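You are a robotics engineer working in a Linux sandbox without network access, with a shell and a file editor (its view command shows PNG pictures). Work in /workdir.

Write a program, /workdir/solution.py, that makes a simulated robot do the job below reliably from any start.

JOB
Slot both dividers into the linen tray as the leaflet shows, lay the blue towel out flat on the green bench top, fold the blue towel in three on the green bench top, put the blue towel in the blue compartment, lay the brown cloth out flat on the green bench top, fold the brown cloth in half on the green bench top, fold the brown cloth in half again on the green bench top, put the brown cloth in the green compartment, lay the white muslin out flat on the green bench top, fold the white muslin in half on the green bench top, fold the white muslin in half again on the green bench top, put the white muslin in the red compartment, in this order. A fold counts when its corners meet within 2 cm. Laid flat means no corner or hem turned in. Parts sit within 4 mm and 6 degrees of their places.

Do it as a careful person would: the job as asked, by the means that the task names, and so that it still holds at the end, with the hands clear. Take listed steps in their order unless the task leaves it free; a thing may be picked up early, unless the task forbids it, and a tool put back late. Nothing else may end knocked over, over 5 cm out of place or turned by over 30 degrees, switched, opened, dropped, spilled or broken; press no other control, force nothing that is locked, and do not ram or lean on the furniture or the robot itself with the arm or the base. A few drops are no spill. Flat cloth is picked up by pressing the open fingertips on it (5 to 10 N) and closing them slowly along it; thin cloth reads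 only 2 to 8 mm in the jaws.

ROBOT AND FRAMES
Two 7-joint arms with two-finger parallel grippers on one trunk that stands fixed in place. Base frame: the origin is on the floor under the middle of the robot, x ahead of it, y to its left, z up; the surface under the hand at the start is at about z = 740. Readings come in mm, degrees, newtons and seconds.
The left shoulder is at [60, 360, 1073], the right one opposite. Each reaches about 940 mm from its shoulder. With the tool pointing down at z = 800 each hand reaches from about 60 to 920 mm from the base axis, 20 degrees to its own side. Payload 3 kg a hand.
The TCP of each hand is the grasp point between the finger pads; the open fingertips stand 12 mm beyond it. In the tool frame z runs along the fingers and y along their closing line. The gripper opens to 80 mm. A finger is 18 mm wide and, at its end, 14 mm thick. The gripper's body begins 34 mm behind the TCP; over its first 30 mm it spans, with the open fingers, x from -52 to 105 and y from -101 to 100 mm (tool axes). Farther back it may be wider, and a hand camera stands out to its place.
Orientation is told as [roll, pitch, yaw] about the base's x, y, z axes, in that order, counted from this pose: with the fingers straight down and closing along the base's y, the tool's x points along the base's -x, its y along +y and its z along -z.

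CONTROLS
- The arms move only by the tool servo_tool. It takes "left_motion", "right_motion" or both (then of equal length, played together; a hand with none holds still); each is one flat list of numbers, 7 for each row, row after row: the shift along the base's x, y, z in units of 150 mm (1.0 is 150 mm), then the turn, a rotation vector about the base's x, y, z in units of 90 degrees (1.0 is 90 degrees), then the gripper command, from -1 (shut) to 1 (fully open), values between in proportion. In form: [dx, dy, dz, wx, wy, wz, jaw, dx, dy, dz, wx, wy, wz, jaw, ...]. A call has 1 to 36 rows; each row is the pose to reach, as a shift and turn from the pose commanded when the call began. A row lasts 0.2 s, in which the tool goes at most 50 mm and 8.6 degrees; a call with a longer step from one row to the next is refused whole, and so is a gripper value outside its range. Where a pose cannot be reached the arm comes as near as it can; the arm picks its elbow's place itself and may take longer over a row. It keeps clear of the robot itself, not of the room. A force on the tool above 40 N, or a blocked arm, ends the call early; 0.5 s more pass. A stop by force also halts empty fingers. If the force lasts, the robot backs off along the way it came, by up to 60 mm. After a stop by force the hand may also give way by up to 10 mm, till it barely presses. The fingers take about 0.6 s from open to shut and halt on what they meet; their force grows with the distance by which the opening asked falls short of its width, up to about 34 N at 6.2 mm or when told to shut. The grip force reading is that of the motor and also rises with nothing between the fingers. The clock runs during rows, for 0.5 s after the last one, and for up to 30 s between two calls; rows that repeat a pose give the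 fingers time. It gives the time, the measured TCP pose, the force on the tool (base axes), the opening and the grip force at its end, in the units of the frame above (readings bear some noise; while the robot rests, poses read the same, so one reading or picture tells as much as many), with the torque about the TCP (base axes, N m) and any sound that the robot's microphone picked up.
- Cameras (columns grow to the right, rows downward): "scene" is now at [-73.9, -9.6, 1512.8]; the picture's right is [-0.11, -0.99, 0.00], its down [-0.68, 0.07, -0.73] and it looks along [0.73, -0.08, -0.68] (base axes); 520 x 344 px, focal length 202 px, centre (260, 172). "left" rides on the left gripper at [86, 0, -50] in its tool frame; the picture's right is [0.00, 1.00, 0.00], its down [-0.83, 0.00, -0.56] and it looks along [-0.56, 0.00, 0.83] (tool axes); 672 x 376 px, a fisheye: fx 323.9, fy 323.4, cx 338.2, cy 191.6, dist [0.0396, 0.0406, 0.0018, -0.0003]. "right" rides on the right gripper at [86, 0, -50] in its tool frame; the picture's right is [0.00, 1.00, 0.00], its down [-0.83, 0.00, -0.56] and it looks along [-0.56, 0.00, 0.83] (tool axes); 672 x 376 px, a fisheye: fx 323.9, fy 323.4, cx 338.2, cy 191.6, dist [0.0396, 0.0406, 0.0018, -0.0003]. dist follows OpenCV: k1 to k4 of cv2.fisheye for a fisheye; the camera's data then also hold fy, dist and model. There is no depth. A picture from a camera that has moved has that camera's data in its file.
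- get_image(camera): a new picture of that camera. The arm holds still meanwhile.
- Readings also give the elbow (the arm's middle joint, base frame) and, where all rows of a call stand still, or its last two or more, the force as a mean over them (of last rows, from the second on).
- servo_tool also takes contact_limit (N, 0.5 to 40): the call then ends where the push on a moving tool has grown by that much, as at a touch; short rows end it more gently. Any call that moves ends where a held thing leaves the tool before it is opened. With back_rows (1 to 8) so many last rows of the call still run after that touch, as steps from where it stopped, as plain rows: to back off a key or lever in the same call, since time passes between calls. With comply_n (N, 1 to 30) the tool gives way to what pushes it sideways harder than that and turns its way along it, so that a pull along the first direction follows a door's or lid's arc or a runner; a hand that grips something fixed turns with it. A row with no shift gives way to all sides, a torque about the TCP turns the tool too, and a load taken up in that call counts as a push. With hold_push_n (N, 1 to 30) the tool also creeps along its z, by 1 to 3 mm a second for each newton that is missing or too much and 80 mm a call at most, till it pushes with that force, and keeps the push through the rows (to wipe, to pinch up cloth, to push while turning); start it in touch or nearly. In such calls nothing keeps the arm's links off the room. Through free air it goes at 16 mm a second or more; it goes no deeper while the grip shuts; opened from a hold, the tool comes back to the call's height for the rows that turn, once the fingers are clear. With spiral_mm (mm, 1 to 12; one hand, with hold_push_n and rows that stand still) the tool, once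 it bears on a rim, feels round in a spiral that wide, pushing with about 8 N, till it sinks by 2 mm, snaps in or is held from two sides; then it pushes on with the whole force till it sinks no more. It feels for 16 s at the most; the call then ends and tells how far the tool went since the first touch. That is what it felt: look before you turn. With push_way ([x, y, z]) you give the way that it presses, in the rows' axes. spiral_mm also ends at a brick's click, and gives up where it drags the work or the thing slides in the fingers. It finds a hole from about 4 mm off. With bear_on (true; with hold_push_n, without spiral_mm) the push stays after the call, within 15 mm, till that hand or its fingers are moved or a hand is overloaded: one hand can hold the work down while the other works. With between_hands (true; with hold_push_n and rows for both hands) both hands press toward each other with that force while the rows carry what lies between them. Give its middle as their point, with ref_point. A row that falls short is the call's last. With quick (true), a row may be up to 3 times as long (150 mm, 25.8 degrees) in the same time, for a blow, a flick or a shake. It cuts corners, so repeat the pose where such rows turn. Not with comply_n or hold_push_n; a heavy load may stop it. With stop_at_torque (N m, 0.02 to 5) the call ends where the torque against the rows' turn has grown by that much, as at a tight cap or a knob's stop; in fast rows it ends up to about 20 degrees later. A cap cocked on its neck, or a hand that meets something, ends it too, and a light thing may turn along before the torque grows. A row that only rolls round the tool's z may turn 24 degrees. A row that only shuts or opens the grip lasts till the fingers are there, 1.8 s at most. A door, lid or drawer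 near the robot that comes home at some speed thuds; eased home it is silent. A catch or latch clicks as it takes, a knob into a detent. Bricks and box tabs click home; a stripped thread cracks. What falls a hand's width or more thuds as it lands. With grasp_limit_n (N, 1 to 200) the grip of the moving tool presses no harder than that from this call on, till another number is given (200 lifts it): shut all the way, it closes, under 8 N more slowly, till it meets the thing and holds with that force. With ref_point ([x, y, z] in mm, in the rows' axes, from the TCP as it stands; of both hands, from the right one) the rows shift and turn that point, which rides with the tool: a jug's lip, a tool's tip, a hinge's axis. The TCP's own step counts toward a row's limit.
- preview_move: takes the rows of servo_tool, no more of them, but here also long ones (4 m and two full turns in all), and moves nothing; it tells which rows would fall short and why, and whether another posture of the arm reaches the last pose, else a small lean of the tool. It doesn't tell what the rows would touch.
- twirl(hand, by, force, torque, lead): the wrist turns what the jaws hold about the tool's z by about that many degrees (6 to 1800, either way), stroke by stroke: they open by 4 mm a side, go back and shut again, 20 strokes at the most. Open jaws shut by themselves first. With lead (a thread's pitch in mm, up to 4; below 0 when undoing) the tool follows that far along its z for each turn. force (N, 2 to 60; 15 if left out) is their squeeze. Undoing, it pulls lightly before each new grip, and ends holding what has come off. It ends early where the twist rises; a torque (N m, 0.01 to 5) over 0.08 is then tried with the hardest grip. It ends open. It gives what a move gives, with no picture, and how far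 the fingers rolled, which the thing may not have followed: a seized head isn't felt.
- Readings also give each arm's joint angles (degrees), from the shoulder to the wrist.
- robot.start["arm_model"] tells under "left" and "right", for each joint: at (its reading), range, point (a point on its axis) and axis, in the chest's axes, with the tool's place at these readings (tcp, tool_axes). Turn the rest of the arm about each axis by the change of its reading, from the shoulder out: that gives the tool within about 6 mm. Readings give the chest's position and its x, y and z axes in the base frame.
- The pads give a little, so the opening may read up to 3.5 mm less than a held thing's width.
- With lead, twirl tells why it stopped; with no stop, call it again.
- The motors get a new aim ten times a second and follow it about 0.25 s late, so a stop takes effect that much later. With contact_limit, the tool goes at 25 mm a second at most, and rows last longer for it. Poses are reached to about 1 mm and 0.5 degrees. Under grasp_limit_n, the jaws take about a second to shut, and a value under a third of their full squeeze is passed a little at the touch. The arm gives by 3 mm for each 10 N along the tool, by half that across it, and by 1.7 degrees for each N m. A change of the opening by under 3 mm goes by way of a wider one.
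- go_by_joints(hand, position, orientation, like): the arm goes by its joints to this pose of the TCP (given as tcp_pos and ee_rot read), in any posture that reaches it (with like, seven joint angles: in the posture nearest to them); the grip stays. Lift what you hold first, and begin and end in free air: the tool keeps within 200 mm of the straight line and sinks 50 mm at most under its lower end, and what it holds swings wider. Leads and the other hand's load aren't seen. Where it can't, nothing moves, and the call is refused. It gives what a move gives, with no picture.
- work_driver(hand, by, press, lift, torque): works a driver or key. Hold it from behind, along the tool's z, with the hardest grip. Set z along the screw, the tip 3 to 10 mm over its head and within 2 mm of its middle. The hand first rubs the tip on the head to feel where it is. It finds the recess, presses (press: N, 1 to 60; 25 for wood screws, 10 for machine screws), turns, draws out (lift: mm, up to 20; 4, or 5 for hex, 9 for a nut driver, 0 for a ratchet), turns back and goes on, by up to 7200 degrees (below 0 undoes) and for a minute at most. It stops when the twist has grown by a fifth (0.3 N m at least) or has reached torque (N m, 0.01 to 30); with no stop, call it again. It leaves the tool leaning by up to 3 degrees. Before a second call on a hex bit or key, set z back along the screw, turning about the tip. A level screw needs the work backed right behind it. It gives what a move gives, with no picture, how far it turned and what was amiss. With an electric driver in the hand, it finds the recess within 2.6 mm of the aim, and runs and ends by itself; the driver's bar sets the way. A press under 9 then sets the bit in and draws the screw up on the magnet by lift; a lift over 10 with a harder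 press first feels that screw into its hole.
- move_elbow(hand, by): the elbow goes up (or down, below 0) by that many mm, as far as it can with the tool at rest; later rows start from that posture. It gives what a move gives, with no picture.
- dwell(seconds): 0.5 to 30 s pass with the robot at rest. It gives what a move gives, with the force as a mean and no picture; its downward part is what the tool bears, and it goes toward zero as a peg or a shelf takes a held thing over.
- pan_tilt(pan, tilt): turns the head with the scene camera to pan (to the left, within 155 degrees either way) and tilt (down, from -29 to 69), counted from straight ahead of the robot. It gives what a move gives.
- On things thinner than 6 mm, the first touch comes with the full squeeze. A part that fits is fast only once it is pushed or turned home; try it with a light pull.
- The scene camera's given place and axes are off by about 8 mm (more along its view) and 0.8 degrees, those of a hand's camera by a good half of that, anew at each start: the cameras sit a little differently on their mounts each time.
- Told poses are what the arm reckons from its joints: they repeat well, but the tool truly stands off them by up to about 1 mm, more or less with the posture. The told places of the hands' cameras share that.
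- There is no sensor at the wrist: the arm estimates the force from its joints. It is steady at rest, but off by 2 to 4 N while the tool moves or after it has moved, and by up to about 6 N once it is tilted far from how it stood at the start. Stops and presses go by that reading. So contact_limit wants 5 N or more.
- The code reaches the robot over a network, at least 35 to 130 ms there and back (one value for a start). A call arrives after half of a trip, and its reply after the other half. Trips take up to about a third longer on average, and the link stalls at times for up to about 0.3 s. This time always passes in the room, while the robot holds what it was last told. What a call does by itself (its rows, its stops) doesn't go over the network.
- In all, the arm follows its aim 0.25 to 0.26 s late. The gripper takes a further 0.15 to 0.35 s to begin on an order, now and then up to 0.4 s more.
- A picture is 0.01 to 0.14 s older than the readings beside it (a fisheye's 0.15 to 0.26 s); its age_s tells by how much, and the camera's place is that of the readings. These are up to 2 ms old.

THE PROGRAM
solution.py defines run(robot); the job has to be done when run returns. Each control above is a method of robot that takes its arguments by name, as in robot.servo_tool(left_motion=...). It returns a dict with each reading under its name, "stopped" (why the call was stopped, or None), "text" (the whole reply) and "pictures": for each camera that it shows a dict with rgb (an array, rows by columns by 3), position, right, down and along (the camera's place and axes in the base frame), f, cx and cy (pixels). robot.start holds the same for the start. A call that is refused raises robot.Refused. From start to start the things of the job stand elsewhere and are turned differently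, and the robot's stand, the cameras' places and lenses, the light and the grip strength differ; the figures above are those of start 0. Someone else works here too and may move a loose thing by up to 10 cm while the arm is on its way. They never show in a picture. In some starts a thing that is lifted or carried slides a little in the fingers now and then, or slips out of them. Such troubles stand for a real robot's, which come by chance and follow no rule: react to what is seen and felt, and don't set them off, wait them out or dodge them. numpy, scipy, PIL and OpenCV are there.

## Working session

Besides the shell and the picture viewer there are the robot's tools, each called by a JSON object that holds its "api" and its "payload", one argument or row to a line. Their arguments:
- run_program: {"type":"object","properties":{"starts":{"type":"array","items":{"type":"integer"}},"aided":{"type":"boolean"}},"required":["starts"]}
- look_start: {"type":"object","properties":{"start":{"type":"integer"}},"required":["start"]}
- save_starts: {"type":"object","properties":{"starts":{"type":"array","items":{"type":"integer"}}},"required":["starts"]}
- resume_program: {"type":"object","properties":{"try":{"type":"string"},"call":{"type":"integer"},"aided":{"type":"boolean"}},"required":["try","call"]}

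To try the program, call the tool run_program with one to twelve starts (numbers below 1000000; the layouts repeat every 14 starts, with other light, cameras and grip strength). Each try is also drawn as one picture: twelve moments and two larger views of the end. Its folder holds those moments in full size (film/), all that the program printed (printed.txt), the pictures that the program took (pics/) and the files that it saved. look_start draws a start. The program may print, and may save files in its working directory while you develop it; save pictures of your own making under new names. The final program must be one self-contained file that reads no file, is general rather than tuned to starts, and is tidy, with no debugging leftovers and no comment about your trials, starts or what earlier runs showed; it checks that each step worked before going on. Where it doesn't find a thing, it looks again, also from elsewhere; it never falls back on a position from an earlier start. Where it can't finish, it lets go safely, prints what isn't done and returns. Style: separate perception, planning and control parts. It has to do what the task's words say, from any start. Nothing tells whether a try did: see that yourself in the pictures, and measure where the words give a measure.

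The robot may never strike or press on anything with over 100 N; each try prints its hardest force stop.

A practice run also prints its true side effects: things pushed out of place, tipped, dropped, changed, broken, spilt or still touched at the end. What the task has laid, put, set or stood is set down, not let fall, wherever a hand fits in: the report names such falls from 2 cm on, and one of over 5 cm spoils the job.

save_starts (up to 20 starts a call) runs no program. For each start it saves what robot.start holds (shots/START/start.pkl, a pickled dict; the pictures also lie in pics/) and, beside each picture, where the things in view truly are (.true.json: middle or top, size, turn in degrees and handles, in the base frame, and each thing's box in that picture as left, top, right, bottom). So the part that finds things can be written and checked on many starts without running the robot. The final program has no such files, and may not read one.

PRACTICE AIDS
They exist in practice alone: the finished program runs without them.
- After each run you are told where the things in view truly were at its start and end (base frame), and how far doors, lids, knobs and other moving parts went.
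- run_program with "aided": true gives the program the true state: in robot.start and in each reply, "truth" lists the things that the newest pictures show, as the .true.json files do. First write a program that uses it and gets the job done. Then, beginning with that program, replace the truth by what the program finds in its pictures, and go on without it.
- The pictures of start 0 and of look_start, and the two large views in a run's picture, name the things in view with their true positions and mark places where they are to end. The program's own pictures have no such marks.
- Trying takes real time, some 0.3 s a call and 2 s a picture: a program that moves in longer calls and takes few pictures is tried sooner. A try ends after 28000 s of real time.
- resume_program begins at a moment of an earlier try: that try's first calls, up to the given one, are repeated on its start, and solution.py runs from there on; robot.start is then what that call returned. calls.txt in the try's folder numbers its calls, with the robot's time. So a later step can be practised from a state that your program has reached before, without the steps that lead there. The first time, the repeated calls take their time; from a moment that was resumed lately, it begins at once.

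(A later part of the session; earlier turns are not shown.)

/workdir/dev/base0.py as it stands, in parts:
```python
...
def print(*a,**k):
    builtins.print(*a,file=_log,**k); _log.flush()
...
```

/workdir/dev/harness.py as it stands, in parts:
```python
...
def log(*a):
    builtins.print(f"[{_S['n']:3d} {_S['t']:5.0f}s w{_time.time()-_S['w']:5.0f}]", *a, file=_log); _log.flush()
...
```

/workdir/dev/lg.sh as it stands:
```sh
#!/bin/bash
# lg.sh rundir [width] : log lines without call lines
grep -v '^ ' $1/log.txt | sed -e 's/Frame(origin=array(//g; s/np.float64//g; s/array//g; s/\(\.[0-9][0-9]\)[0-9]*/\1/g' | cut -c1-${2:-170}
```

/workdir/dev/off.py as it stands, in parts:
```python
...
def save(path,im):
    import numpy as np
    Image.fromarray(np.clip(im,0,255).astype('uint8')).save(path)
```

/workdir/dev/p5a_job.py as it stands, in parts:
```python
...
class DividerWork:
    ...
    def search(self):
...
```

```bash
cd /workdir; for i in 6 7 8 10; do echo "=== $i"; dev/lg.sh runs/023_start$i 190 | grep -v 'tips\|rough\|fine\|tray\|survey\|entered\|sunk\|SEATED\|LOOK blue' | sed 's/\] yaw.*gaps/] gaps/; s/ w *[0-9]*\]/]/; s/, 7\([0-9][0-9]\)\]/,\1]/g; s/, /,/g' ; done
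```

```text
=== 6
[  0     0s] LAYOUT 6 True 0.0
[ 55    88s] pinch {'right': (4.5,([ 666.1,-245.3, 762.6]),0,0)}
[ 61   100s] LOOK brown area 0.33 [735.9  -2.6] gaps [ 0.8 26.2 29.8  6.1] wavy 31 ([[795,43,41],[662,82,62],[634,1,41],[830,-86,41]
[ 61   100s] ACT 0.52 ('turn',-66)
[ 61   100s] shove [-33.8 -59. ] -66 right [722. -32.]
[ 69   114s] LOOK brown area 0.44 [711.4 -56.6] gaps [20.9 23.3  2.7 12.1] wavy 43 ([[803,-34,41],[701,55,59],[655,33,41],[683,-206,74
[ 70   114s] ACT 0.71 ('pair',[2,3],-1.0)
[ 74   127s] pinch {'left': (0.0,([659.1,  5.3,754.5]),-131,0),'right': (2.1,([ 684.6,-177.4, 753.5]),135,0)}
[ 80   149s] pinch {'left': (3.0,([665. , -3.6,753.7]),-131,0)}
[ 82   155s] taut 235 True 589 [3.0,2.1] ([[666,-99,823],[676,124,973],[651,63,1000],[664,-209,1010]],0.16,1044.0)
[ 88   165s] LOOK brown area 0.61 [635.1 -65.2] gaps [54.7 30.3  8.   8.5] wavy 58 ([[794,-102,41],[640,124,42],[561,61,41],[580,-206,
[ 88   165s] ACT 0.6 ('turn',146)
[ 88   165s] shove [ 45.9 -21.6] 146 right [654. -48.]
[ 96   180s] LOOK brown area 0.71 [699.5 -87.6] gaps [ 7.3 14.4 17.5 20.3] wavy 24 ([[695,89,41],[537,-134,42],[630,-197,45],[888,-109
[ 97   180s] ACT 0.41 ('pair',[0,3],1.0)
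[102   191s] pinch {'left': (2.1,([699.7, 61.4,753.4]),-41,0),'right': (0.0,([ 865.2,-100.9, 756.1]),162,25)}
[107   203s] pinch {'right': (2.1,([855.5,-96. ,759.4]),162,25)}
[109   208s] taut 229 True 499 [1.8,1.8] ([[669,66,1021],[658,21,77],[608,-196,826],[659,-182,996]],0.11,1039.0)
[115   218s] LOOK brown area 0.39 [621.8 -70.6] gaps [ 2.9  4.3 13.8  8.8] wavy 9 ([[517,71,679],[722,-6,41],[560,-163,41],[526,-181,621
[115   218s] shove [90.  0.] 0 right [674. -76.]
[123   229s] LOOK brown area 0.65 [663.8 -65.8] gaps [13.   4.7 16.4  7. ] wavy 12 ([[552,74,52],[808,-8,41],[640,-173,41],[511,-174,69
[123   229s] shove [90.  0.] 0 right [754. -90.]
[131   240s] LOOK brown area 0.75 [738.7 -67. ] gaps [ 3.8  3.9 17.6  6.9] wavy 14 ([[640,74,51],[897,-8,41],[728,-173,41],[566,-174,
[132   240s] ACT 0.52 ('pair',[0,3],-1.0)
[136   248s] pinch {'left': (1.8,([658.6, 51.8,753.4]),-109,0),'right': (2.1,([ 594.4,-153.1, 753.9]),76,0)}
[138   252s] taut 217 True 499 [1.8,2.1] ([[658,56,1017],[660,47,91],[659,-196,94],[659,-206,1027]],0.09,1037.0)
[144   262s] LOOK brown area 0.64 [635.7 -75.5] gaps [2.6 7.1 3.8 9. ] wavy 5 ([[517,54,675],[726,54,41],[722,-209,41],[518,-197,682]],
[144   262s] shove [90.  0.] 0 right [700. -74.]
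[152   273s] LOOK brown area 0.95 [680.4 -73.4] gaps [ 8.2  5.9  5.8 10.3] wavy 6 ([[547,62,47],[815,54,41],[807,-211,41],[534,-201,742
[152   273s] shove [90.  0.] 0 right [770. -76.]
[162   290s] LOOK brown area 0.96 [769.8 -71.4] gaps [4.7 5.8 7.3 9.3] wavy 6 ([[639,65,47],[906,56,41],[895,-210,41],[622,-197,42]],
[162   290s] FLAT 3 ([[639,65,47],[906,56,41],[895,-210,41],[622,-197,42]],0.97,749.0)
[162   290s] overhang short 116.0 turn 3.5 [ 640.5   67.9  623.6 -198.3]
[162   290s] shove [-116.    0.] 4 right [662. -66.]
[170   301s] LOOK brown area 0.88 [669.5 -69.3] gaps [ 2.4  7.6  5.8 10. ] wavy 6 ([[518,59,46],[786,66,41],[793,-198,41],[521,-206,741
[170   301s] overhang short 3.9 turn 0.3 [ 520.8   64.1  518.9 -202.6]
[174   312s] clamp {'left': (0.0,([513.3, 47.6,742.4])),'right': (0.0,([ 512.9,-185.9, 742.6]))}
[176   315s] overhang short 11.9 turn 0.3 [ 520.8   64.1  518.9 -202.6]
[176   315s] shove [-11.9   0. ] 0 right [572. -70.]
[184   327s] LOOK brown area 0.84 [664.  -69.4] gaps [2.4 6.5 3.6 9.2] wavy 6 ([[509,56,33],[775,66,41],[784,-197,41],[514,-208,39]],
[184   327s] overhang short 1.0 turn -0.2 [ 508.8   63.1  509.2 -203.6]
[189   344s] clamp {'left': (0.0,([513.4, 45.9,742.6])),'right': (1.5,([ 512.9,-186.5, 742.1]))}
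[191   347s] SETBACK the fingers missed its hem
[195   352s] LOOK brown area 0.84 [664.  -69.2] gaps [ 2.4  6.3  4.7 10.9] wavy 7 ([[510,57,31],[774,66,41],[784,-197,41],[515,-210,739
[195   352s] shove [90.  0.] 0 right [758. -66.]
[203   363s] LOOK brown area 0.96 [735.  -69.6] gaps [ 5.1  6.3  4.4 10.3] wavy 7 ([[597,58,49],[861,67,41],[871,-198,41],[600,-209,741
[203   363s] FLAT 0 ([[597,58,49],[861,67,41],[871,-198,41],[600,-209,41]],0.96,749.0)
[203   363s] overhang short 81.4 turn -0.1 [ 597.3   60.2  597.3 -208.7]
[203   363s] shove [-81.4   0. ] 0 right [626. -72.]
[211   374s] LOOK brown area 0.87 [668.  -68.8] gaps [2.2 7.7 4.4 9.9] wavy 6 ([[515,59,48],[782,67,41],[792,-196,41],[521,-210,40]],
[211   374s] overhang short 1.4 turn -0.1 [ 517.3   61.4  517.3 -207.5]
[215   384s] clamp {'left': (0.0,([513.7, 44.4,742.2])),'right': (1.5,([ 512.6,-190. , 742.1]))}
[217   388s] overhang short 9.4 turn -0.1 [ 517.3   61.4  517.3 -207.5]
[217   388s] shove [-9.4  0. ] 0 right [572. -72.]
[223   399s] SETBACK the left hand fell short
[225   400s] SETBACK the left hand fell short
[227   403s] SETBACK the left hand fell short
[228   404s] GIVEUP the left hand fell short
[228   404s] END
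=== 7
[  0     0s] LAYOUT 7 False 0.0
[ 46    76s] SETBACK the short divider did not find its slots
[ 75   123s] pinch {'right': (3.7,([ 690.9,-206.1, 760.7]),0,0)}
[ 81   134s] LOOK brown area 0.36 [782.3  37.7] gaps [56.9 18.8 31.1  4.5] wavy 62 ([[875,88,41],[774,151,67],[690,49,41],[888,-59,742
[ 81   134s] ACT 0.53 ('turn',-62)
[ 81   134s] shove [-102.8 -103.2] -62 left [758.  26.]
[ 89   148s] LOOK brown area 0.46 [724.4 -40. ] gaps [28.7 20.6  3.7  2.5] wavy 43 ([[862,7,42],[726,55,62],[649,51,41],[680,-191,43]
[ 90   148s] ACT 0.72 ('pair',[2,3],-1.0)
[ 94   158s] pinch {'left': (2.0,([657.5, 26.1,753.3]),-126,0),'right': (7.8,([ 684.7,-163.9, 754.4]),135,0)}
[ 96   164s] taut 239 True 588 [2.0,2.4] ([[672,-209,87],[679,52,91],[667,64,1011],[669,-205,1016]],0.06,1036.0)
[102   174s] LOOK brown area 0.89 [693.9 -76.9] gaps [4.7 7.2 2.9 3.7] wavy 3 ([[815,-221,44],[817,51,43],[584,60,41],[586,-203,41]],
[102   174s] shove [35.  -1.4] 0 right [790. -78.]
[110   184s] LOOK brown area 0.90 [726.6 -78.2] gaps [4.5 8.7 2.5 3.4] wavy 4 ([[848,-223,44],[851,51,43],[613,58,41],[619,-203,41]],
[110   184s] shove [35.  -1.4] 0 right [824. -84.]
[118   195s] LOOK brown area 0.90 [761.2 -77.4] gaps [4.7 6.5 2.5 5.6] wavy 4 ([[882,-222,44],[884,51,43],[645,58,41],[653,-203,41]],
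[119   195s] ACT 0.54 ('pair',[2,3],-1.0)
[124   208s] pinch {'left': (2.0,([656.1, 45.6,753.8]),-92,0),'right': (2.7,([ 657.4,-191.5, 753.8]),101,0)}
[126   212s] taut 239 True 588 [2.0,2.7] ([[674,-228,820],[675,37,806],[676,69,1009],[668,-189,1021]],0.08,1035.0)
[132   222s] LOOK brown area 0.85 [678.7 -83.8] gaps [9.8 8.  3.7 4.2] wavy 10 ([[785,-233,42],[802,38,43],[595,64,42],[555,-193,48]]
[132   222s] ACT 0.55 ('turn',-176)
[132   222s] shove [21.1 15.1] -176 right [678. -86.]
[142   241s] LOOK brown area 0.87 [706.1 -67.8] gaps [4.7 4.8 3.  6.3] wavy 6 ([[575,62,42],[597,-209,43],[833,-198,41],[798,56,44]],
[143   241s] ACT 0.71 ('pair',[0,1],-1.0)
[148   254s] pinch {'left': (2.0,([594.9, 44.9,753.1]),-93,0),'right': (2.4,([ 616.4,-191.9, 754.8]),97,0)}
[150   258s] taut 237 True 588 [2.0,2.4] ([[662,66,1014],[664,-198,1011],[654,-208,97],[650,49,810]],0.09,1035.0)
[156   268s] LOOK brown area 0.93 [690.  -72.3] gaps [ 8.7  4.2  3.9 14.2] wavy 8 ([[553,61,41],[560,-201,41],[818,-213,41],[802,48,741
[156   268s] FLAT 3 ([[553,61,41],[560,-201,41],[818,-213,41],[802,48,41]],0.93,755.0)
[156   268s] overhang short 44.4 turn -2.8 [ 552.4   68.9  566.1 -207.9]
[156   268s] shove [-44.4   0. ] -3 right [588. -70.]
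[164   279s] LOOK brown area 0.84 [661.5 -73.1] gaps [ 2.9  2.5  3.5 14.7] wavy 9 ([[515,68,35],[519,-199,16],[771,-217,41],[765,43,741
[164   279s] overhang short 3.6 turn -0.4 [ 517.7   74.8  519.7 -202.4]
[168   289s] clamp {'left': (1.4,([512.4, 57.6,741.5])),'right': (0.0,([ 512.6,-185.2, 742.3]))}
[170   293s] overhang short 11.6 turn -0.4 [ 517.7   74.8  519.7 -202.4]
[170   293s] shove [-11.6   0. ] 0 right [572. -68.]
[178   305s] LOOK brown area 0.80 [655.8 -72.5] gaps [ 2.5  2.6  3.7 14.3] wavy 8 ([[522,67,16],[518,-200,09],[760,-216,41],[753,44,741
[178   305s] overhang short 0.2 turn -0.5 [ 505.9   75.   508.7 -202.2]
[183   322s] clamp {'left': (0.0,([512.8, 58.1,742.7])),'right': (0.0,([ 512.1,-184.6, 743.1]))}
[185   326s] SETBACK the fingers missed its hem
[189   332s] LOOK brown area 0.79 [655.3 -72.4] gaps [ 3.6  4.   3.7 14.3] wavy 8 ([[518,66,20],[523,-194,05],[760,-216,41],[753,44,741
[189   332s] shove [90.  0.] 0 right [740. -76.]
[197   343s] LOOK brown area 0.96 [720.4 -74.1] gaps [ 7.9  6.8  4.8 18. ] wavy 13 ([[590,65,43],[579,-199,46],[847,-218,41],[832,41,7
[198   343s] ACT 0.6 ('pair',[0,1],-1.0)
[202   351s] pinch {'left': (2.0,([611.5, 51. ,753.1]),-97,0),'right': (2.4,([ 605.6,-187.1, 754. ]),78,0)}
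[204   355s] taut 234 True 588 [2.0,2.4] ([[660,66,1013],[669,-200,1021],[666,-217,800],[654,43,810]],0.09,1040.0)
[210   365s] LOOK brown area 0.93 [689.6 -73.9] gaps [ 8.3  9.1  5.8 14.3] wavy 8 ([[561,64,41],[562,-199,41],[814,-216,41],[803,47,741
[210   365s] ACT 0.44 ('turn',178)
[210   365s] shove [10.5  3.8] 178 right [690. -74.]
[220   384s] LOOK brown area 0.88 [699.  -69.7] gaps [ 8.3 17.6  4.5 13.3] wavy 11 ([[766,-234,41],[856,14,41],[607,94,41],[572,-163,
[221   384s] ACT 0.4 ('pair',[2,3],-1.0)
[225   392s] pinch {'left': (2.0,([626.5, 74.1,753. ]),-105,0),'right': (2.0,([ 585.2,-159.3, 753.4]),113,0)}
[227   396s] taut 243 True 588 [2.0,2.0] ([[666,-222,807],[673,42,95],[666,67,1009],[669,-193,1023]],0.08,1046.0)
[233   406s] LOOK brown area 0.89 [687.5 -78.3] gaps [ 2.6 14.7  6.9  5.1] wavy 9 ([[803,-220,45],[813,44,47],[590,65,41],[573,-191,74
[233   406s] ACT 0.43 ('turn',-178)
[233   406s] shove [13.1  9.7] -178 right [686. -80.]
[243   427s] LOOK brown area 0.77 [702.6 -64.5] gaps [ 7.2 13.3  4.5 14.8] wavy 10 ([[558,30,44],[639,-221,41],[849,-152,41],[726,71,7
[244   427s] ACT 0.47 ('pair',[0,1],-1.0)
[249   441s] pinch {'left': (2.0,([584. , 20.9,753.6]),-75,0),'right': (2.4,([ 656.3,-202.1, 754.1]),108,0)}
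[251   444s] taut 235 True 588 [2.0,2.4] ([[661,70,1013],[668,-196,1022],[659,-219,806],[656,39,817]],0.08,1047.0)
[257   454s] LOOK brown area 0.93 [683.3 -75.5] gaps [ 7.  15.2  5.3 18.3] wavy 14 ([[560,68,42],[561,-197,40],[803,-222,41],[789,36,7
[257   454s] ACT 0.44 ('turn',179)
[257   454s] shove [17.1  5.3] 179 right [682. -76.]
[267   474s] LOOK brown area 0.87 [700.4 -70.4] gaps [ 9.  20.7  5.4 13.6] wavy 15 ([[759,-237,41],[863,5,41],[611,96,41],[586,-159,7
[268   474s] ACT 0.51 ('pair',[2,None],-1.0)
[273   487s] pinch {'left': (2.0,([626.9, 73.6,753. ]),-107,0),'right': (2.4,([ 595. ,-162.9, 754.2]),102,0)}
[275   491s] taut 243 True 588 [2.0,2.4] ([[667,-236,832],[678,25,99],[664,70,1014],[668,-189,1021]],0.12,1044.0)
[278   499s] TIMEUP
[278   499s] END
=== 8
[  0     0s] LAYOUT 8 True 180.0
[ 31    44s] SETBACK the long divider does not sit in its slots
[ 49    78s] SETBACK the short divider did not find its slots
[ 78   125s] pinch {'right': (5.1,([ 689.6,-206.2, 758.6]),0,0)}
[ 84   138s] LOOK brown area 0.32 [773.7  55.7] gaps [17.  22.6 44.2 15.6] wavy 28 ([[840,96,41],[747,164,68],[677,61,45],[831,-22,74
[ 84   138s] ACT 0.26 ('turn',-82)
[ 84   138s] shove [ -73.7 -119.3] -82 left [766.  34.]
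[ 92   151s] LOOK brown area 0.53 [716.  -41.9] gaps [17.5 20.5  9.  19.1] wavy 24 ([[843,-69,41],[768,101,43],[662,51,44],[668,-176,7
[ 93   151s] ACT 0.67 ('pair',[1,None],1.0)
[ 98   164s] pinch {'left': (7.8,([766.9, 74. ,755.3]),-50,0),'right': (3.4,([820.8,-91.7,755.7]),86,13)}
[100   169s] taut 186 False 589 [2.6,3.4] ([[679,-156,1011],[678,33,1009],[663,36,79],[692,-203,92]],0.09,1033.0)
[106   179s] LOOK brown area 0.78 [689.3 -82.2] gaps [ 3.8  0.9 10.6  2.9] wavy 7 ([[595,-152,43],[589,33,55],[815,38,41],[793,-234,74
[106   179s] ACT 0.56 ('turn',91)
[106   179s] shove [ 6.9 12.7] 91 right [694. -82.]
[114   193s] LOOK brown area 0.78 [702.9 -73.7] gaps [ 2.7  2.7  2.  11.7] wavy 7 ([[769,-165,43],[585,-171,54],[579,53,41],[852,34,74
[115   193s] ACT 0.65 ('pair',[2,None],-1.0)
[120   206s] pinch {'left': (1.9,([601.2, 33.1,753.6]),-93,0),'right': (1.9,([ 598.9,-173.9, 754.8]),85,0)}
[122   210s] taut 227 True 499 [1.9,1.9] ([[728,-192,802],[656,-180,1013],[661,64,1010],[666,61,88]],0.1,1034.0)
[128   220s] LOOK brown area 0.66 [636.6 -78.4] gaps [ 2.2 10.6  8.6  6.4] wavy 6 ([[726,-213,41],[517,-162,693],[516,47,665],[722,61,741
[128   220s] shove [90.  0.] 0 right [702. -78.]
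[136   231s] LOOK brown area 0.96 [681.8 -78.8] gaps [ 4.6 16.1  8.4  6.7] wavy 12 ([[814,-211,41],[559,-199,66],[537,50,42],[809,62,74
[136   231s] shove [90.  0.] 0 right [770. -76.]
[146   245s] LOOK brown area 0.96 [770.1 -79.3] gaps [ 4.9 15.9  8.2  5.6] wavy 12 ([[902,-212,41],[647,-199,66],[626,50,42],[898,61,74
[146   245s] ACT 0.55 ('turn',88)
[146   245s] shove [-70.8   9. ] 88 right [770. -78.]
[154   259s] LOOK brown area 0.95 [704.2 -68.5] gaps [ 6.3  6.3 15.1  6.8] wavy 10 ([[854,41,41],[802,-205,66],[553,-187,41],[586,81,7
[155   259s] ACT 0.62 ('pair',[3,2],-1.0)
[160   272s] pinch {'left': (2.1,([608.2, 61.1,754. ]),-104,0),'right': (1.9,([ 577. ,-169.6, 754.1]),90,0)}
[162   276s] taut 233 True 499 [2.1,1.9] ([[671,59,89],[686,-193,805],[664,-206,1008],[663,58,1015]],0.07,1036.0)
[168   286s] LOOK brown area 0.62 [632. -70.] gaps [ 2.6  3.6 16.   6.2] wavy 12 ([[720,61,41],[701,-193,66],[531,-200,662],[530,61,661]
[168   286s] shove [90.  0.] 0 right [692. -70.]
[176   297s] LOOK brown area 0.93 [676.5 -70. ] gaps [ 2.1  3.6 18.2  6. ] wavy 14 ([[805,62,41],[787,-193,66],[534,-202,41],[533,63,74
[176   297s] shove [90.  0.] 0 right [760. -70.]
[184   308s] LOOK brown area 0.97 [760.2 -71.8] gaps [ 4.8  6.3 16.7  7. ] wavy 10 ([[888,65,41],[878,-192,66],[626,-208,41],[618,57,74
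[185   308s] ACT 0.7 ('pair',[3,2],-1.0)
[189   316s] pinch {'left': (2.2,([640.3, 40.6,753.4]),-91,0),'right': (2.1,([ 648.4,-192.7, 753.6]),97,0)}
[191   320s] taut 234 True 499 [2.1,2.1] ([[672,59,89],[688,-188,804],[668,-199,1019],[668,64,1021]],0.06,1035.0)
[197   330s] LOOK brown area 0.63 [633.  -70.7] gaps [ 2.8  3.7 18.   7.5] wavy 14 ([[719,61,41],[701,-194,66],[535,-201,661],[534,63,66
[197   330s] shove [90.  0.] 0 right [694. -70.]
[205   341s] LOOK brown area 0.94 [677. -72.] gaps [ 3.8  3.6 15.1  7.6] wavy 10 ([[807,61,41],[790,-195,66],[536,-205,41],[534,62,44]
[205   341s] shove [90.  0.] 0 right [762. -72.]
[213   352s] LOOK brown area 0.96 [763.8 -71.6] gaps [ 4.6  3.  17.5  7. ] wavy 12 ([[895,61,41],[878,-196,66],[625,-205,41],[624,61,74
[214   352s] ACT 0.73 ('pair',[3,2],-1.0)
[219   365s] pinch {'left': (1.9,([647.1, 44. ,753.6]),-87,0),'right': (1.9,([ 649.4,-189.7, 754. ]),90,0)}
[221   369s] taut 238 True 499 [1.9,1.9] ([[675,59,88],[688,-194,801],[663,-207,1008],[660,67,1010]],0.06,1034.0)
[227   378s] LOOK brown area 0.66 [637.  -71.9] gaps [ 2.1  3.6 18.5  4.7] wavy 14 ([[729,60,41],[708,-196,66],[526,-202,671],[522,66,67
[227   378s] shove [90.  0.] 0 right [702. -70.]
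[235   390s] LOOK brown area 0.97 [682.7 -73.6] gaps [ 4.8  4.1 17.1  7. ] wavy 12 ([[814,62,41],[800,-196,66],[546,-208,41],[542,62,74
[235   390s] shove [90.  0.] 0 right [772. -74.]
[245   407s] LOOK brown area 0.97 [773.6 -74.2] gaps [ 4.3  2.8 16.3  6.7] wavy 9 ([[904,62,41],[891,-195,66],[638,-210,41],[632,60,743
[246   407s] ACT 0.68 ('pair',[3,2],-1.0)
[251   422s] pinch {'left': (1.9,([654.6, 41.7,757.1]),-91,0),'right': (2.1,([ 661. ,-195.2, 754.1]),90,0)}
[253   425s] taut 238 True 499 [1.9,2.1] ([[675,60,85],[689,-193,802],[663,-207,1007],[660,69,1006]],0.06,1033.0)
[259   435s] LOOK brown area 0.65 [636. -70.] gaps [ 2.1  2.5 17.6  6.3] wavy 14 ([[725,63,41],[708,-193,66],[525,-204,669],[520,65,670]
[259   435s] shove [90.  0.] 0 right [700. -70.]
[267   446s] LOOK brown area 0.97 [681.  -69.4] gaps [ 2.6  5.1 15.6  9.1] wavy 12 ([[812,64,41],[797,-193,66],[541,-206,41],[540,66,74
[267   446s] shove [90.  0.] 0 right [768. -70.]
[277   463s] LOOK brown area 0.98 [767.9 -73.1] gaps [ 4.3  4.  16.6  7.3] wavy 10 ([[895,66,41],[886,-193,66],[632,-213,41],[623,59,74
[277   463s] FLAT 6 ([[895,66,41],[886,-193,66],[632,-213,41],[623,59,43]],0.98,766.0)
[277   463s] shove [-77.9  38.1] 177 right [766. -72.]
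[283   477s] TIMEUP
[283   477s] END
=== 10
[  0     0s] LAYOUT 10 True 0.0
[ 56    91s] pinch {'right': (4.1,([ 638.2,-183. , 759.9]),0,0)}
[ 62   103s] LOOK brown area 0.32 [725.2  62.4] gaps [36.4  1.3 33.7 13.3] wavy 37 ([[802,107,41],[715,141,72],[626,65,41],[825,-15,742
[ 66   110s] pinch {'left': (2.9,([734.3, 61.8,757.9]),0,0)}
[ 75   121s] LOOK brown area 0.24 [879.3 266.7] gaps [37.4  0.5 24.4 17.7] wavy 24 ([[904,272,41],[833,313,74],[783,253,41],[929,253,
[ 81   125s] LOOK white area 0.33 [713.3 296.2] gaps [11.9 27.1 59.  21.4] wavy 59 ([[767,334,41],[712,359,41],[592,333,42],[772,222,7
[ 81   125s] ACT 0.23 ('drag',3)
[ 85   133s] pinch {'left': (2.0,([755.5,238.7,753.5]),14,0)}
[ 92   147s] LOOK white area 0.57 [673.1 -94. ] gaps [31.2 11.9 12.5  6.1] wavy 17 ([[750,-150,57],[665,-230,41],[681,-150,47],[702,84
[ 93   147s] ACT 0.62 ('pair',[None,None],1.0)
[ 97   155s] pinch {'left': (2.2,([688.4, 71.7,753.8]),-68,0),'right': (2.5,([ 763.4,-107.2, 754.6]),135,0)}
[ 99   160s] taut 211 True 498 [2.0,2.5] ([[657,-206,1021],[701,-180,857],[601,5,801],[670,57,1034]],0.17,1041.0)
[105   170s] LOOK white area 0.35 [ 603.9 -108.3] gaps [ 2.   2.8 12.  20.1] wavy 20 ([[518,-173,596],[637,-213,53],[610,13,42],[505,74,
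[105   170s] shove [90.  0.] 0 right [ 642. -102.]
[113   181s] LOOK white area 0.62 [646.5 -98.9] gaps [ 2.   3.1 11.1 18. ] wavy 14 ([[515,-182,680],[724,-213,54],[694,15,42],[514,66,73
[113   181s] shove [90.  0.] 0 right [ 726. -108.]
[121   192s] LOOK white area 0.82 [701.9 -93.9] gaps [ 7.2  4.4 10.1 15.1] wavy 15 ([[547,-186,46],[808,-214,54],[776,14,42],[598,65,
[122   192s] ACT 0.62 ('pair',[3,0],-1.0)
[126   199s] pinch {'left': (2.2,([613.4, 40.2,754. ]),-101,0),'right': (2.2,([ 568.8,-170.2, 753.6]),80,0)}
[128   203s] taut 223 True 498 [2.2,2.2] ([[668,-202,1033],[677,-172,99],[671,71,92],[660,70,1028]],0.08,1038.0)
[134   213s] LOOK white area 0.66 [635.1 -59.3] gaps [ 8.1  4.8 10.2  6.1] wavy 4 ([[521,-188,666],[713,-186,53],[726,78,44],[529,64,679
[134   213s] shove [90.  0.] 0 right [700. -58.]
[142   224s] LOOK white area 0.96 [679.1 -61.3] gaps [ 3.3  3.1 12.2  8.1] wavy 6 ([[541,-194,51],[800,-186,53],[811,77,44],[544,60,744
[142   224s] shove [90.  0.] 0 right [770. -60.]
[152   240s] LOOK white area 0.97 [766.3 -61.6] gaps [ 4.8  8.6 10.9  7. ] wavy 7 ([[629,-195,51],[889,-187,53],[899,78,44],[633,60,74
[152   240s] FLAT 2 ([[629,-195,51],[889,-187,53],[899,78,44],[633,60,44]],0.95,756.0)
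[152   240s] overhang short 112.8 turn 1.7 [ 631.    65.   623.3 -195.8]
[152   240s] shove [-112.8    0. ] 2 right [656. -62.]
[160   252s] LOOK white area 0.89 [668.  -61.3] gaps [ 4.1  4.  10.7  5.4] wavy 7 ([[523,-199,51],[782,-185,53],[787,79,44],[521,56,743
[160   252s] overhang short 2.1 turn 0.6 [ 518.    61.4  515.  -199.5]
[164   262s] clamp {'left': (0.0,([511.9, 45.3,742.4])),'right': (1.4,([ 511.2,-182.7, 742.5]))}
[166   265s] overhang short 10.1 turn 0.6 [ 518.    61.4  515.  -199.5]
[166   265s] shove [-10.1   0. ] 1 right [570. -62.]
[174   276s] LOOK white area 0.87 [664.6 -61.8] gaps [ 6.8  3.4 10.4  7. ] wavy 9 ([[512,-199,45],[774,-186,53],[781,77,45],[516,56,741
[174   276s] overhang short 3.1 turn 1.5 [ 512.8   63.1  506.2 -197.7]
[174   276s] shove [-3.1  0. ] 1 right [570. -62.]
[182   286s] LOOK white area 0.86 [662.5 -61.5] gaps [ 6.7  3.  12.5  5.8] wavy 9 ([[511,-201,43],[772,-184,53],[774,80,45],[510,54,737
[182   286s] overhang short -0.7 turn -0.2 [ 505.4   57.3  506.2 -203.7]
[187   304s] clamp {'left': (0.0,([511.2, 39.9,742.1])),'right': (0.0,([ 511.2,-187.2, 742.2]))}
[189   308s] SETBACK the fingers missed its hem
[193   312s] LOOK white area 0.86 [662.6 -61. ] gaps [ 7.7  2.9 10.8  5.8] wavy 8 ([[515,-200,50],[772,-184,53],[774,80,44],[512,55,740
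[193   312s] shove [90.  0.] 0 right [756. -62.]
[201   323s] LOOK white area 0.97 [734. -63.] gaps [ 7.2 12.5 11.1  9.6] wavy 8 ([[606,-199,55],[860,-184,53],[863,81,44],[599,54,41]]
[201   323s] FLAT 0 ([[606,-199,55],[860,-184,53],[863,81,44],[599,54,41]],0.96,755.0)
[201   323s] overhang short 80.5 turn -0.3 [ 594.5   58.7  595.7 -201.9]
[201   323s] shove [-80.5   0. ] 0 right [622. -66.]
[209   334s] LOOK white area 0.90 [669.5 -59.8] gaps [ 5.4  4.1 10.2  7.6] wavy 7 ([[533,-200,55],[787,-180,53],[786,83,44],[523,54,741
[209   334s] overhang short 5.3 turn -1.0 [ 517.8   57.5  522.2 -203.1]
[209   334s] shove [-5.3  0. ] -1 right [570. -64.]
[217   344s] LOOK white area 0.89 [667.5 -59.8] gaps [ 4.8  3.3 10.9  5.7] wavy 6 ([[529,-199,54],[784,-181,53],[785,82,44],[522,56,741
[217   344s] overhang short 1.4 turn -0.8 [ 514.2   57.   518.  -203.6]
[221   354s] clamp {'left': (0.0,([511.2, 40.1,742.4])),'right': (0.0,([ 511. ,-187. , 742.2]))}
[223   358s] overhang short 9.4 turn -0.8 [ 514.2   57.   518.  -203.6]
[223   358s] shove [-9.4  0. ] -1 right [570. -64.]
[231   369s] LOOK white area 0.88 [665.7 -58.5] gaps [ 6.6  3.8 10.5  6.4] wavy 8 ([[526,-200,54],[780,-179,53],[779,84,45],[516,56,741
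[231   369s] overhang short 5.8 turn -1.1 [ 510.    57.3  515.1 -203.3]
[231   369s] shove [-5.8  0. ] -1 right [570. -64.]
[239   379s] LOOK white area 0.86 [663.  -58.1] gaps [ 6.6  3.3 11.2  7. ] wavy 9 ([[516,-197,51],[774,-180,53],[776,83,44],[513,58,740
[239   379s] overhang short 0.2 turn 0.0 [ 506.9   61.6  506.7 -199. ]
[244   398s] clamp {'left': (0.4,([511.8, 45.5,742.6])),'right': (0.0,([ 511.6,-181.8, 742. ]))}
[246   402s] SETBACK the fingers missed its hem
[250   407s] LOOK white area 0.86 [663.  -58.1] gaps [ 9.   3.  11.1  6.8] wavy 10 ([[516,-195,49],[772,-182,53],[776,82,44],[513,50,73
[250   407s] shove [90.  0.] 0 right [756. -58.]
[258   418s] LOOK white area 0.98 [737. -61.] gaps [ 7.9 14.6 10.8  8.8] wavy 12 ([[611,-197,55],[863,-183,53],[866,82,44],[601,48,41]
[259   418s] ACT 0.7 ('pair',[3,0],-1.0)
[263   426s] pinch {'left': (2.2,([626.3, 44.7,753.7]),-87,0),'right': (2.2,([ 628. ,-183.4, 753.5]),101,0)}
[265   430s] taut 229 True 498 [2.0,2.2] ([[669,-197,1036],[684,-173,99],[685,72,90],[650,62,1023]],0.07,1036.0)
[271   439s] LOOK white area 0.67 [635.4 -61.3] gaps [ 2.2  3.3 12.5  4.4] wavy 3 ([[515,-188,672],[715,-188,53],[726,77,44],[524,63,673
[271   439s] shove [90.  0.] 0 right [702. -60.]
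[279   450s] LOOK white area 0.97 [678.8 -59.8] gaps [ 8.9  4.4 11.   7.5] wavy 7 ([[543,-190,53],[798,-189,53],[812,76,44],[540,67,744
[279   450s] shove [90.  0.] 0 right [768. -60.]
[289   468s] LOOK white area 0.98 [769.1 -61.8] gaps [ 8.4  6.9 11.   6.7] wavy 6 ([[633,-191,53],[889,-190,53],[902,75,44],[630,66,744
[289   468s] FLAT 1 ([[633,-191,53],[889,-190,53],[902,75,44],[630,66,44]],0.97,756.0)
[289   468s] overhang short 116.8 turn -0.0 [ 631.3   73.1  631.4 -195.6]
[289   468s] shove [-116.8    0. ] 0 right [660. -62.]
[294   477s] TIMEUP
[294   477s] END
```

```bash
cd /workdir; cat dev/seq.py; cat dev/mont.py; ls runs/023_start8/pics | wc -l; ls runs/023_start8/pics | tail -12; ls runs/023_start6/pics | tail -30; ls runs/023_start8/film; tail -1 runs/023_start8/truth.txt | cut -c1-1500
```

```text
# seq.py out colour|auto half scale run... : one row per run, the overview pictures
__name__='x'
exec(open('/workdir/dev/t_seg.py').read())
out,half,sc=sys.argv[1],float(sys.argv[2]),float(sys.argv[3]); rows=[]
import re
for spec in sys.argv[4:]:
    run,_,sl=spec.partition(':'); run='runs/'+run
    tray,bench,cams,es=load_run(run); r=[]
    L={int(m.group(1)):m.group(2) for m in re.finditer(r'^\[ *(\d+) [^\]]*\] (?:LOOK|FOLD\d) (\w+)',open(run+'/log.txt').read(),re.M)}
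    P=[(a,b) for a,b in overview_pairs(es) if b['call'] in L]
    if sl: P=eval('P['+sl.replace('~',':')+']')
    for a,b in P:
        c=[c for c in CLOTHS if c.colour==L[b['call']]][0]; V=[view_of(e,cams) for e in (a,b)]; o=find_cloth(V,c.colour,tray,bench)
        im=draw(o,V[0] if o.middle[1]>0 else V[1],b['truth'].get(c.name),half,sc,tips=[t for t in o.tips() if t.angle<140]); cv2.putText(im,f"{run[-8:]} {b['call']}",(2,10),0,0.35,(0,0,0),1); r.append(im)
    rows.append(np.hstack(r))
W=max(r.shape[1] for r in rows); save(out,np.vstack([np.pad(r,((0,2),(0,W-r.shape[1]),(0,0))) for r in rows]))
import sys
from PIL import Image, ImageDraw
# usage: mont.py out cols scale files...
out,cols,sc=sys.argv[1],int(sys.argv[2]),float(sys.argv[3])
fs=sys.argv[4:]
ims=[Image.open(f).convert('RGB') for f in fs]
w=int(max(i.width for i in ims)*sc); h=int(max(i.height for i in ims)*sc)
W=Image.new('RGB',(cols*w,((len(ims)+cols-1)//cols)*h))
for k,im in enumerate(ims):
    im=im.resize((int(im.width*sc),int(im.height*sc)),Image.LANCZOS)
    ImageDraw.Draw(im).text((2,2),fs[k].split('/')[-1][:-4],fill=(255,255,0))
    W.paste(im,((k%cols)*w,(k//cols)*h))
W.save(out)
132
297_left.json
297_left.png
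298_right.json
298_right.png
306_left.json
306_left.png
307_right.json
307_right.png
316_left.json
316_left.png
317_right.json
317_right.png
174_right.json
174_right.png
182_left.json
182_left.png
183_right.json
183_right.png
193_left.json
193_left.png
194_right.json
194_right.png
202_left.json
202_left.png
203_right.json
203_right.png
217_left.json
217_left.png
218_right.json
218_right.png
230_left.json
230_left.png
231_right.json
231_right.png
238_left.json
238_left.png
239_right.json
239_right.png
247_left.json
247_left.png
248_right.json
248_right.png
00_0s.png
01_27s.png
02_56s.png
03_76s.png
04_103s.png
05_131s.png
06_167s.png
07_216s.png
08_270s.png
09_319s.png
10_396s.png
11_477s.png
277 right {"long divider": {"name": "long divider", "centre": [764.0, -584.0, 767.0], "size": [22.0, 354.0, 42.0], "yaw": -90.0, "tilt": 0, "foot_top_z": [746.0, 788.0]}, "short divider": {"name": "short divider", "centre": [764.0, -493.0, 767.0], "size": [10.0, 171.0, 42.0], "yaw": 0.0, "tilt": 0, "foot_top_z": [746.0, 788.0]}, "blue towel": {"name": "blue towel", "centre": [780.0, -667.0, 770.0], "corners": [[837.0, -596.0, 756.0], [669.0, -662.0, 747.0], [691.0, -712.0, 749.0], [861.0, -705.0, 747.0]], "top_z": 819.0, "own_corners": [[846.0, -688.0, 747.0], [760.0, -726.0, 747.0], [669.0, -662.0, 747.0], [861.0, -705.0, 747.0]], "lies_open": 0.15}, "brown cloth": {"name": "brown cloth", "centre": [765.0, -72.0, 741.0], "corners": [[895.0, 66.0, 741.0], [623.0, 59.0, 743.0], [632.0, -213.0, 741.0], [887.0, -199.0, 753.0]], "top_z": 766.0, "own_corners": [[895.0, 66.0, 741.0], [886.0, -193.0, 766.0], [632.0, -213.0, 741.0], [623.0, 59.0, 743.0]], "lies_open": 0.98}, "white muslin": {"name": "white muslin", "centre": [748.0, 314.0, 758.0], "corners": [[811.0, 377.0, 741.0], [640.0, 316.0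, 742.0], [688.0, 222.0, 768.0], [814.0, 223.0, 741.0]], "top_z": 800.0, "own_corners": [[812.0, 323.0, 741.0], [754.0, 369.0, 742.0], [640.0, 316.0, 742.0], [814.0, 223.0, 741.0]], "lies_open": 0.3}}
```

```bash
cd /workdir; python3 - <<'E'
from PIL import Image
import glob
fs=['runs/023_start8/pics/317_right.png','runs/023_start8/pics/316_left.png']
f10=sorted(glob.glob('runs/023_start10/pics/*_right.png'))[-1]; f11=sorted(glob.glob('runs/023_start10/pics/*_left.png'))[-1]
fs+=[f10,f11]
W=Image.new('RGB',(1400,1100))
for k,f in enumerate(fs):
    im=Image.open(f).convert('RGB')
    box=(150,40,430,260) if 'right' in f else (290,40,570,260)
    W.paste(im.crop(box).resize((700,550),Image.LANCZOS),((k%2)*700,(k//2)*550))
W.save('v/m.png')
E
```

```text
(no output)
```

View /workdir/v/m.png

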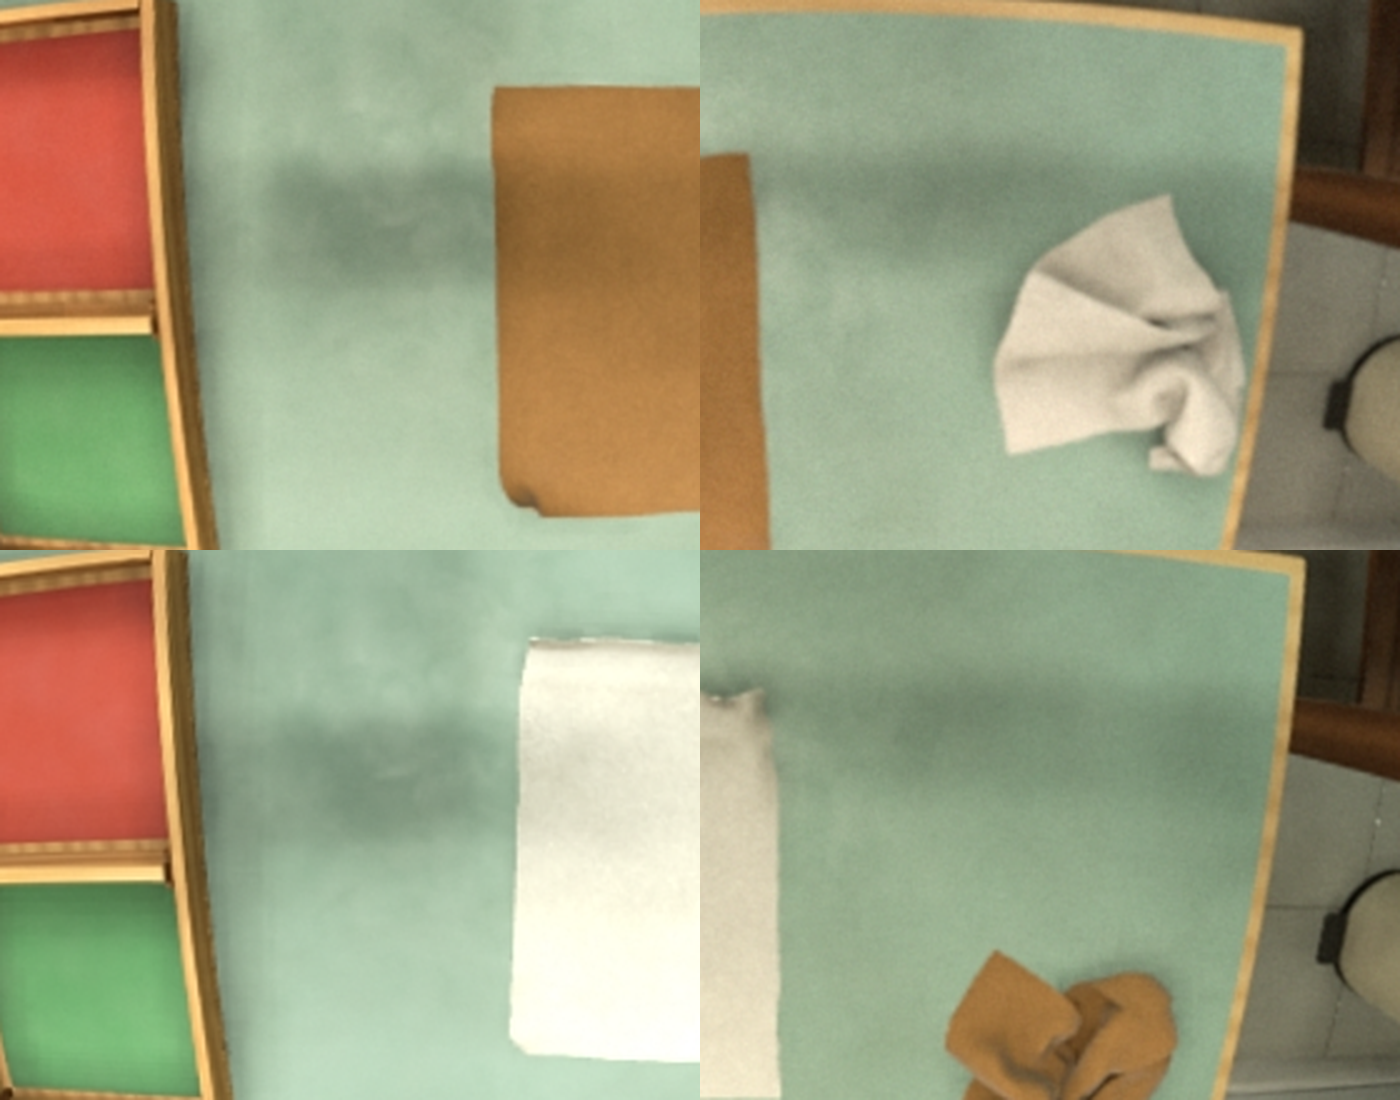

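```bash
cd /workdir; cat > dev/kinks.py <<'E'
import sys,re,glob,ast,numpy as np
for run in sorted(sum((glob.glob('runs/'+g) for g in sys.argv[1:]),[])):
    out=[]; prev=None
    for l in open(run+'/log.txt'):
        if l.startswith(' '): continue
        m=re.search(r'\((\[\[.*?\]\]), ([\d.]+), ([\d.]+)\)',l)
        if 'pinch' in l and prev is not None:
            for w,x,y in re.findall(r"\((\d+\.\d), array\(\[ *(-?[\d.]+) *, *(-?[\d.]+)",l):
                d=np.linalg.norm(prev[:,:2]-[float(x),float(y)],axis=1); i=d.argmin()
                out.append(f"p{i if d[i]<50 else '-'}:{float(w):.0f}")
        if m and 'taut' not in l:
            K=np.array(ast.literal_eval(m.group(1))); prev=K; o=float(m.group(2))
            if o>0.84 and K[:,2].min()>738:
                s='['+' '.join(str(z-741) for z in K[:,2])+f'|{int(o*100)} t{int(float(m.group(3)))-741}]'
                if not out or out[-1]!=s: out.append(s)
    if any(o[0]=='[' for o in out): print(run[5:],' '.join(out))
E
python3 dev/kinks.py '015*' '023*'
```

```text
015_start10 p2:6 p0:2 p3:2 p0:2 p-:2 p1:9 p2:2 [0 0 0 0|85 t21] [0 0 3 0|89 t18] [0 0 2 0|89 t18] p0:2 p3:10 [7 6 4 0|95 t11] [9 2 3 0|96 t10] [9 6 4 0|96 t9]
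015_start11 p-:4 p-:3 p2:6 p3:2 p2:2 [11 22 0 0|85 t23] p0:2 p1:2 [9 5 4 8|93 t12] [6 6 5 6|94 t12] [6 6 5 10|94 t12] p0:2 p1:2 [4 0 4 9|92 t15] [4 0 4 8|96 t10] [4 0 4 9|94 t10] p0:2 p1:2 [5 0 4 9|93 t19] [6 0 4 7|96 t13] [6 0 4 10|94 t14] p0:2 p1:2 [4 0 4 9|93 t23] [7 0 4 7|95 t15] [7 0 4 8|94 t17] [8 0 4 9|95 t16]
015_start2 p-:4 p0:3 p3:2 p1:2 p2:2 [0 0 3 0|96 t12] [0 0 2 0|97 t9] [0 0 2 0|97 t11]
015_start3 p-:6 p0:3 p3:2 p1:2 p2:2 [0 14 1 0|96 t20] [0 8 0 0|97 t17] [0 11 0 0|97 t19]
015_start5 p2:6 p1:2 p2:2 p0:2 p3:2 [10 0 2 8|91 t32] p1:2 p2:8 [18 0 5 3|93 t18] [18 0 0 0|95 t18] [18 0 0 12|97 t18] p1:2 p2:2 [18 0 1 11|91 t22] [17 0 0 12|97 t18] [17 0 0 11|96 t17] [17 0 0 11|97 t17]
015_start6 p2:5 p0:2 p3:2 p1:2 p2:2 [0 0 0 0|93 t14] [0 0 0 0|95 t10] [0 0 0 0|96 t11] p1:2 p2:2 [0 0 0 0|93 t13] [0 0 0 0|96 t9] [0 0 0 0|95 t11] p1:2 p2:2 [0 0 2 0|91 t24] [0 0 0 0|96 t9] p1:2 p2:2 [0 0 0 0|93 t13] [0 2 0 0|96 t10] [0 1 0 0|96 t10] p1:2 p2:2 [0 0 0 0|95 t12] [0 1 0 0|97 t8] [0 0 0 0|96 t9] [0 0 0 0|98 t9]
015_start9 p2:5 p1:3 p2:3 p0:2 p3:2 p1:2 p2:10 [0 1 0 0|90 t16] [0 1 0 0|91 t13] p1:2 p2:2 [1 0 0 0|89 t27] [1 0 0 0|96 t12]
023_start1 p-:3 p2:3 p3:3 [1 3 2 12|86 t17] [1 3 2 11|86 t16] [0 3 2 11|86 t17] [1 3 2 11|86 t16] p2:4 p3:7 [0 3 2 7|86 t24] p1:2 p2:9 p1:2 p2:3 [0 0 3 7|86 t21] p1:8 p2:3 [0 0 0 4|87 t20] [0 0 0 5|87 t21] [0 0 0 4|87 t20] p0:2 p2:4 p0:3 p1:2 p0:3 p1:3 p-:3 p-:3
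023_start10 p-:4 p-:3 p3:2 p3:2 p0:2 p3:2 p0:2 [10 12 3 3|96 t15] [10 12 3 3|95 t15] [10 12 3 2|96 t14] [4 12 4 0|96 t12] [9 12 3 -1|96 t13] [14 12 3 0|96 t14] [13 12 3 0|97 t13] [13 12 4 0|96 t13] [10 12 3 -1|97 t12] [14 12 3 0|95 t14] p3:2 p0:2 [12 12 3 3|97 t15]
023_start5 p-:2 p1:3 p2:4 p0:8 p2:4 p0:3 p-:4 p0:4 p3:2 p1:2 p2:3 [0 28 22 0|91 t28] p3:2 p2:2 p3:3 p2:5 [0 0 13 12|88 t24] [0 1 9 12|91 t21] [0 3 6 12|93 t18] [0 3 5 12|93 t19] p3:3 p2:2 [0 5 0 15|89 t16] [0 8 0 13|88 t16] p3:3 p2:2
023_start6 p2:4 p2:0 p3:2 p2:3 p0:2 p3:0 p3:2 p0:2 p3:2 [6 0 0 1|97 t8] [5 0 0 0|98 t8] [8 0 0 0|96 t8] [7 0 0 -1|97 t8]
023_start7 p-:4 p2:2 p3:8 [3 2 0 0|90 t12] [3 2 0 0|91 t12] [3 2 0 0|92 t12] p2:2 p3:3 [1 2 1 7|86 t25] [1 2 0 3|87 t18] p0:2 p1:2 [0 0 0 0|93 t14] [2 5 0 2|97 t12] p0:2 p1:2 [0 0 0 0|93 t17] [0 0 0 0|89 t22] p2:2 p3:2 [4 6 0 0|90 t15] p0:2 p1:2 [1 -1 0 0|93 t21] [0 0 0 0|88 t23] p2:2 p3:2
023_start8 p-:5 p1:8 p0:3 p2:2 p1:2 [0 25 1 0|97 t25] [0 25 0 0|96 t25] p3:2 p2:2 [0 25 0 4|99 t25] [0 25 0 4|98 t25] p3:2 p2:2 [0 25 0 3|97 t25] [0 25 0 3|99 t25] p3:2 p2:2 [0 25 0 2|97 t25] [0 25 0 2|98 t25] p3:2 p2:2 [0 25 0 2|99 t25] [0 25 0 2|98 t25]
```

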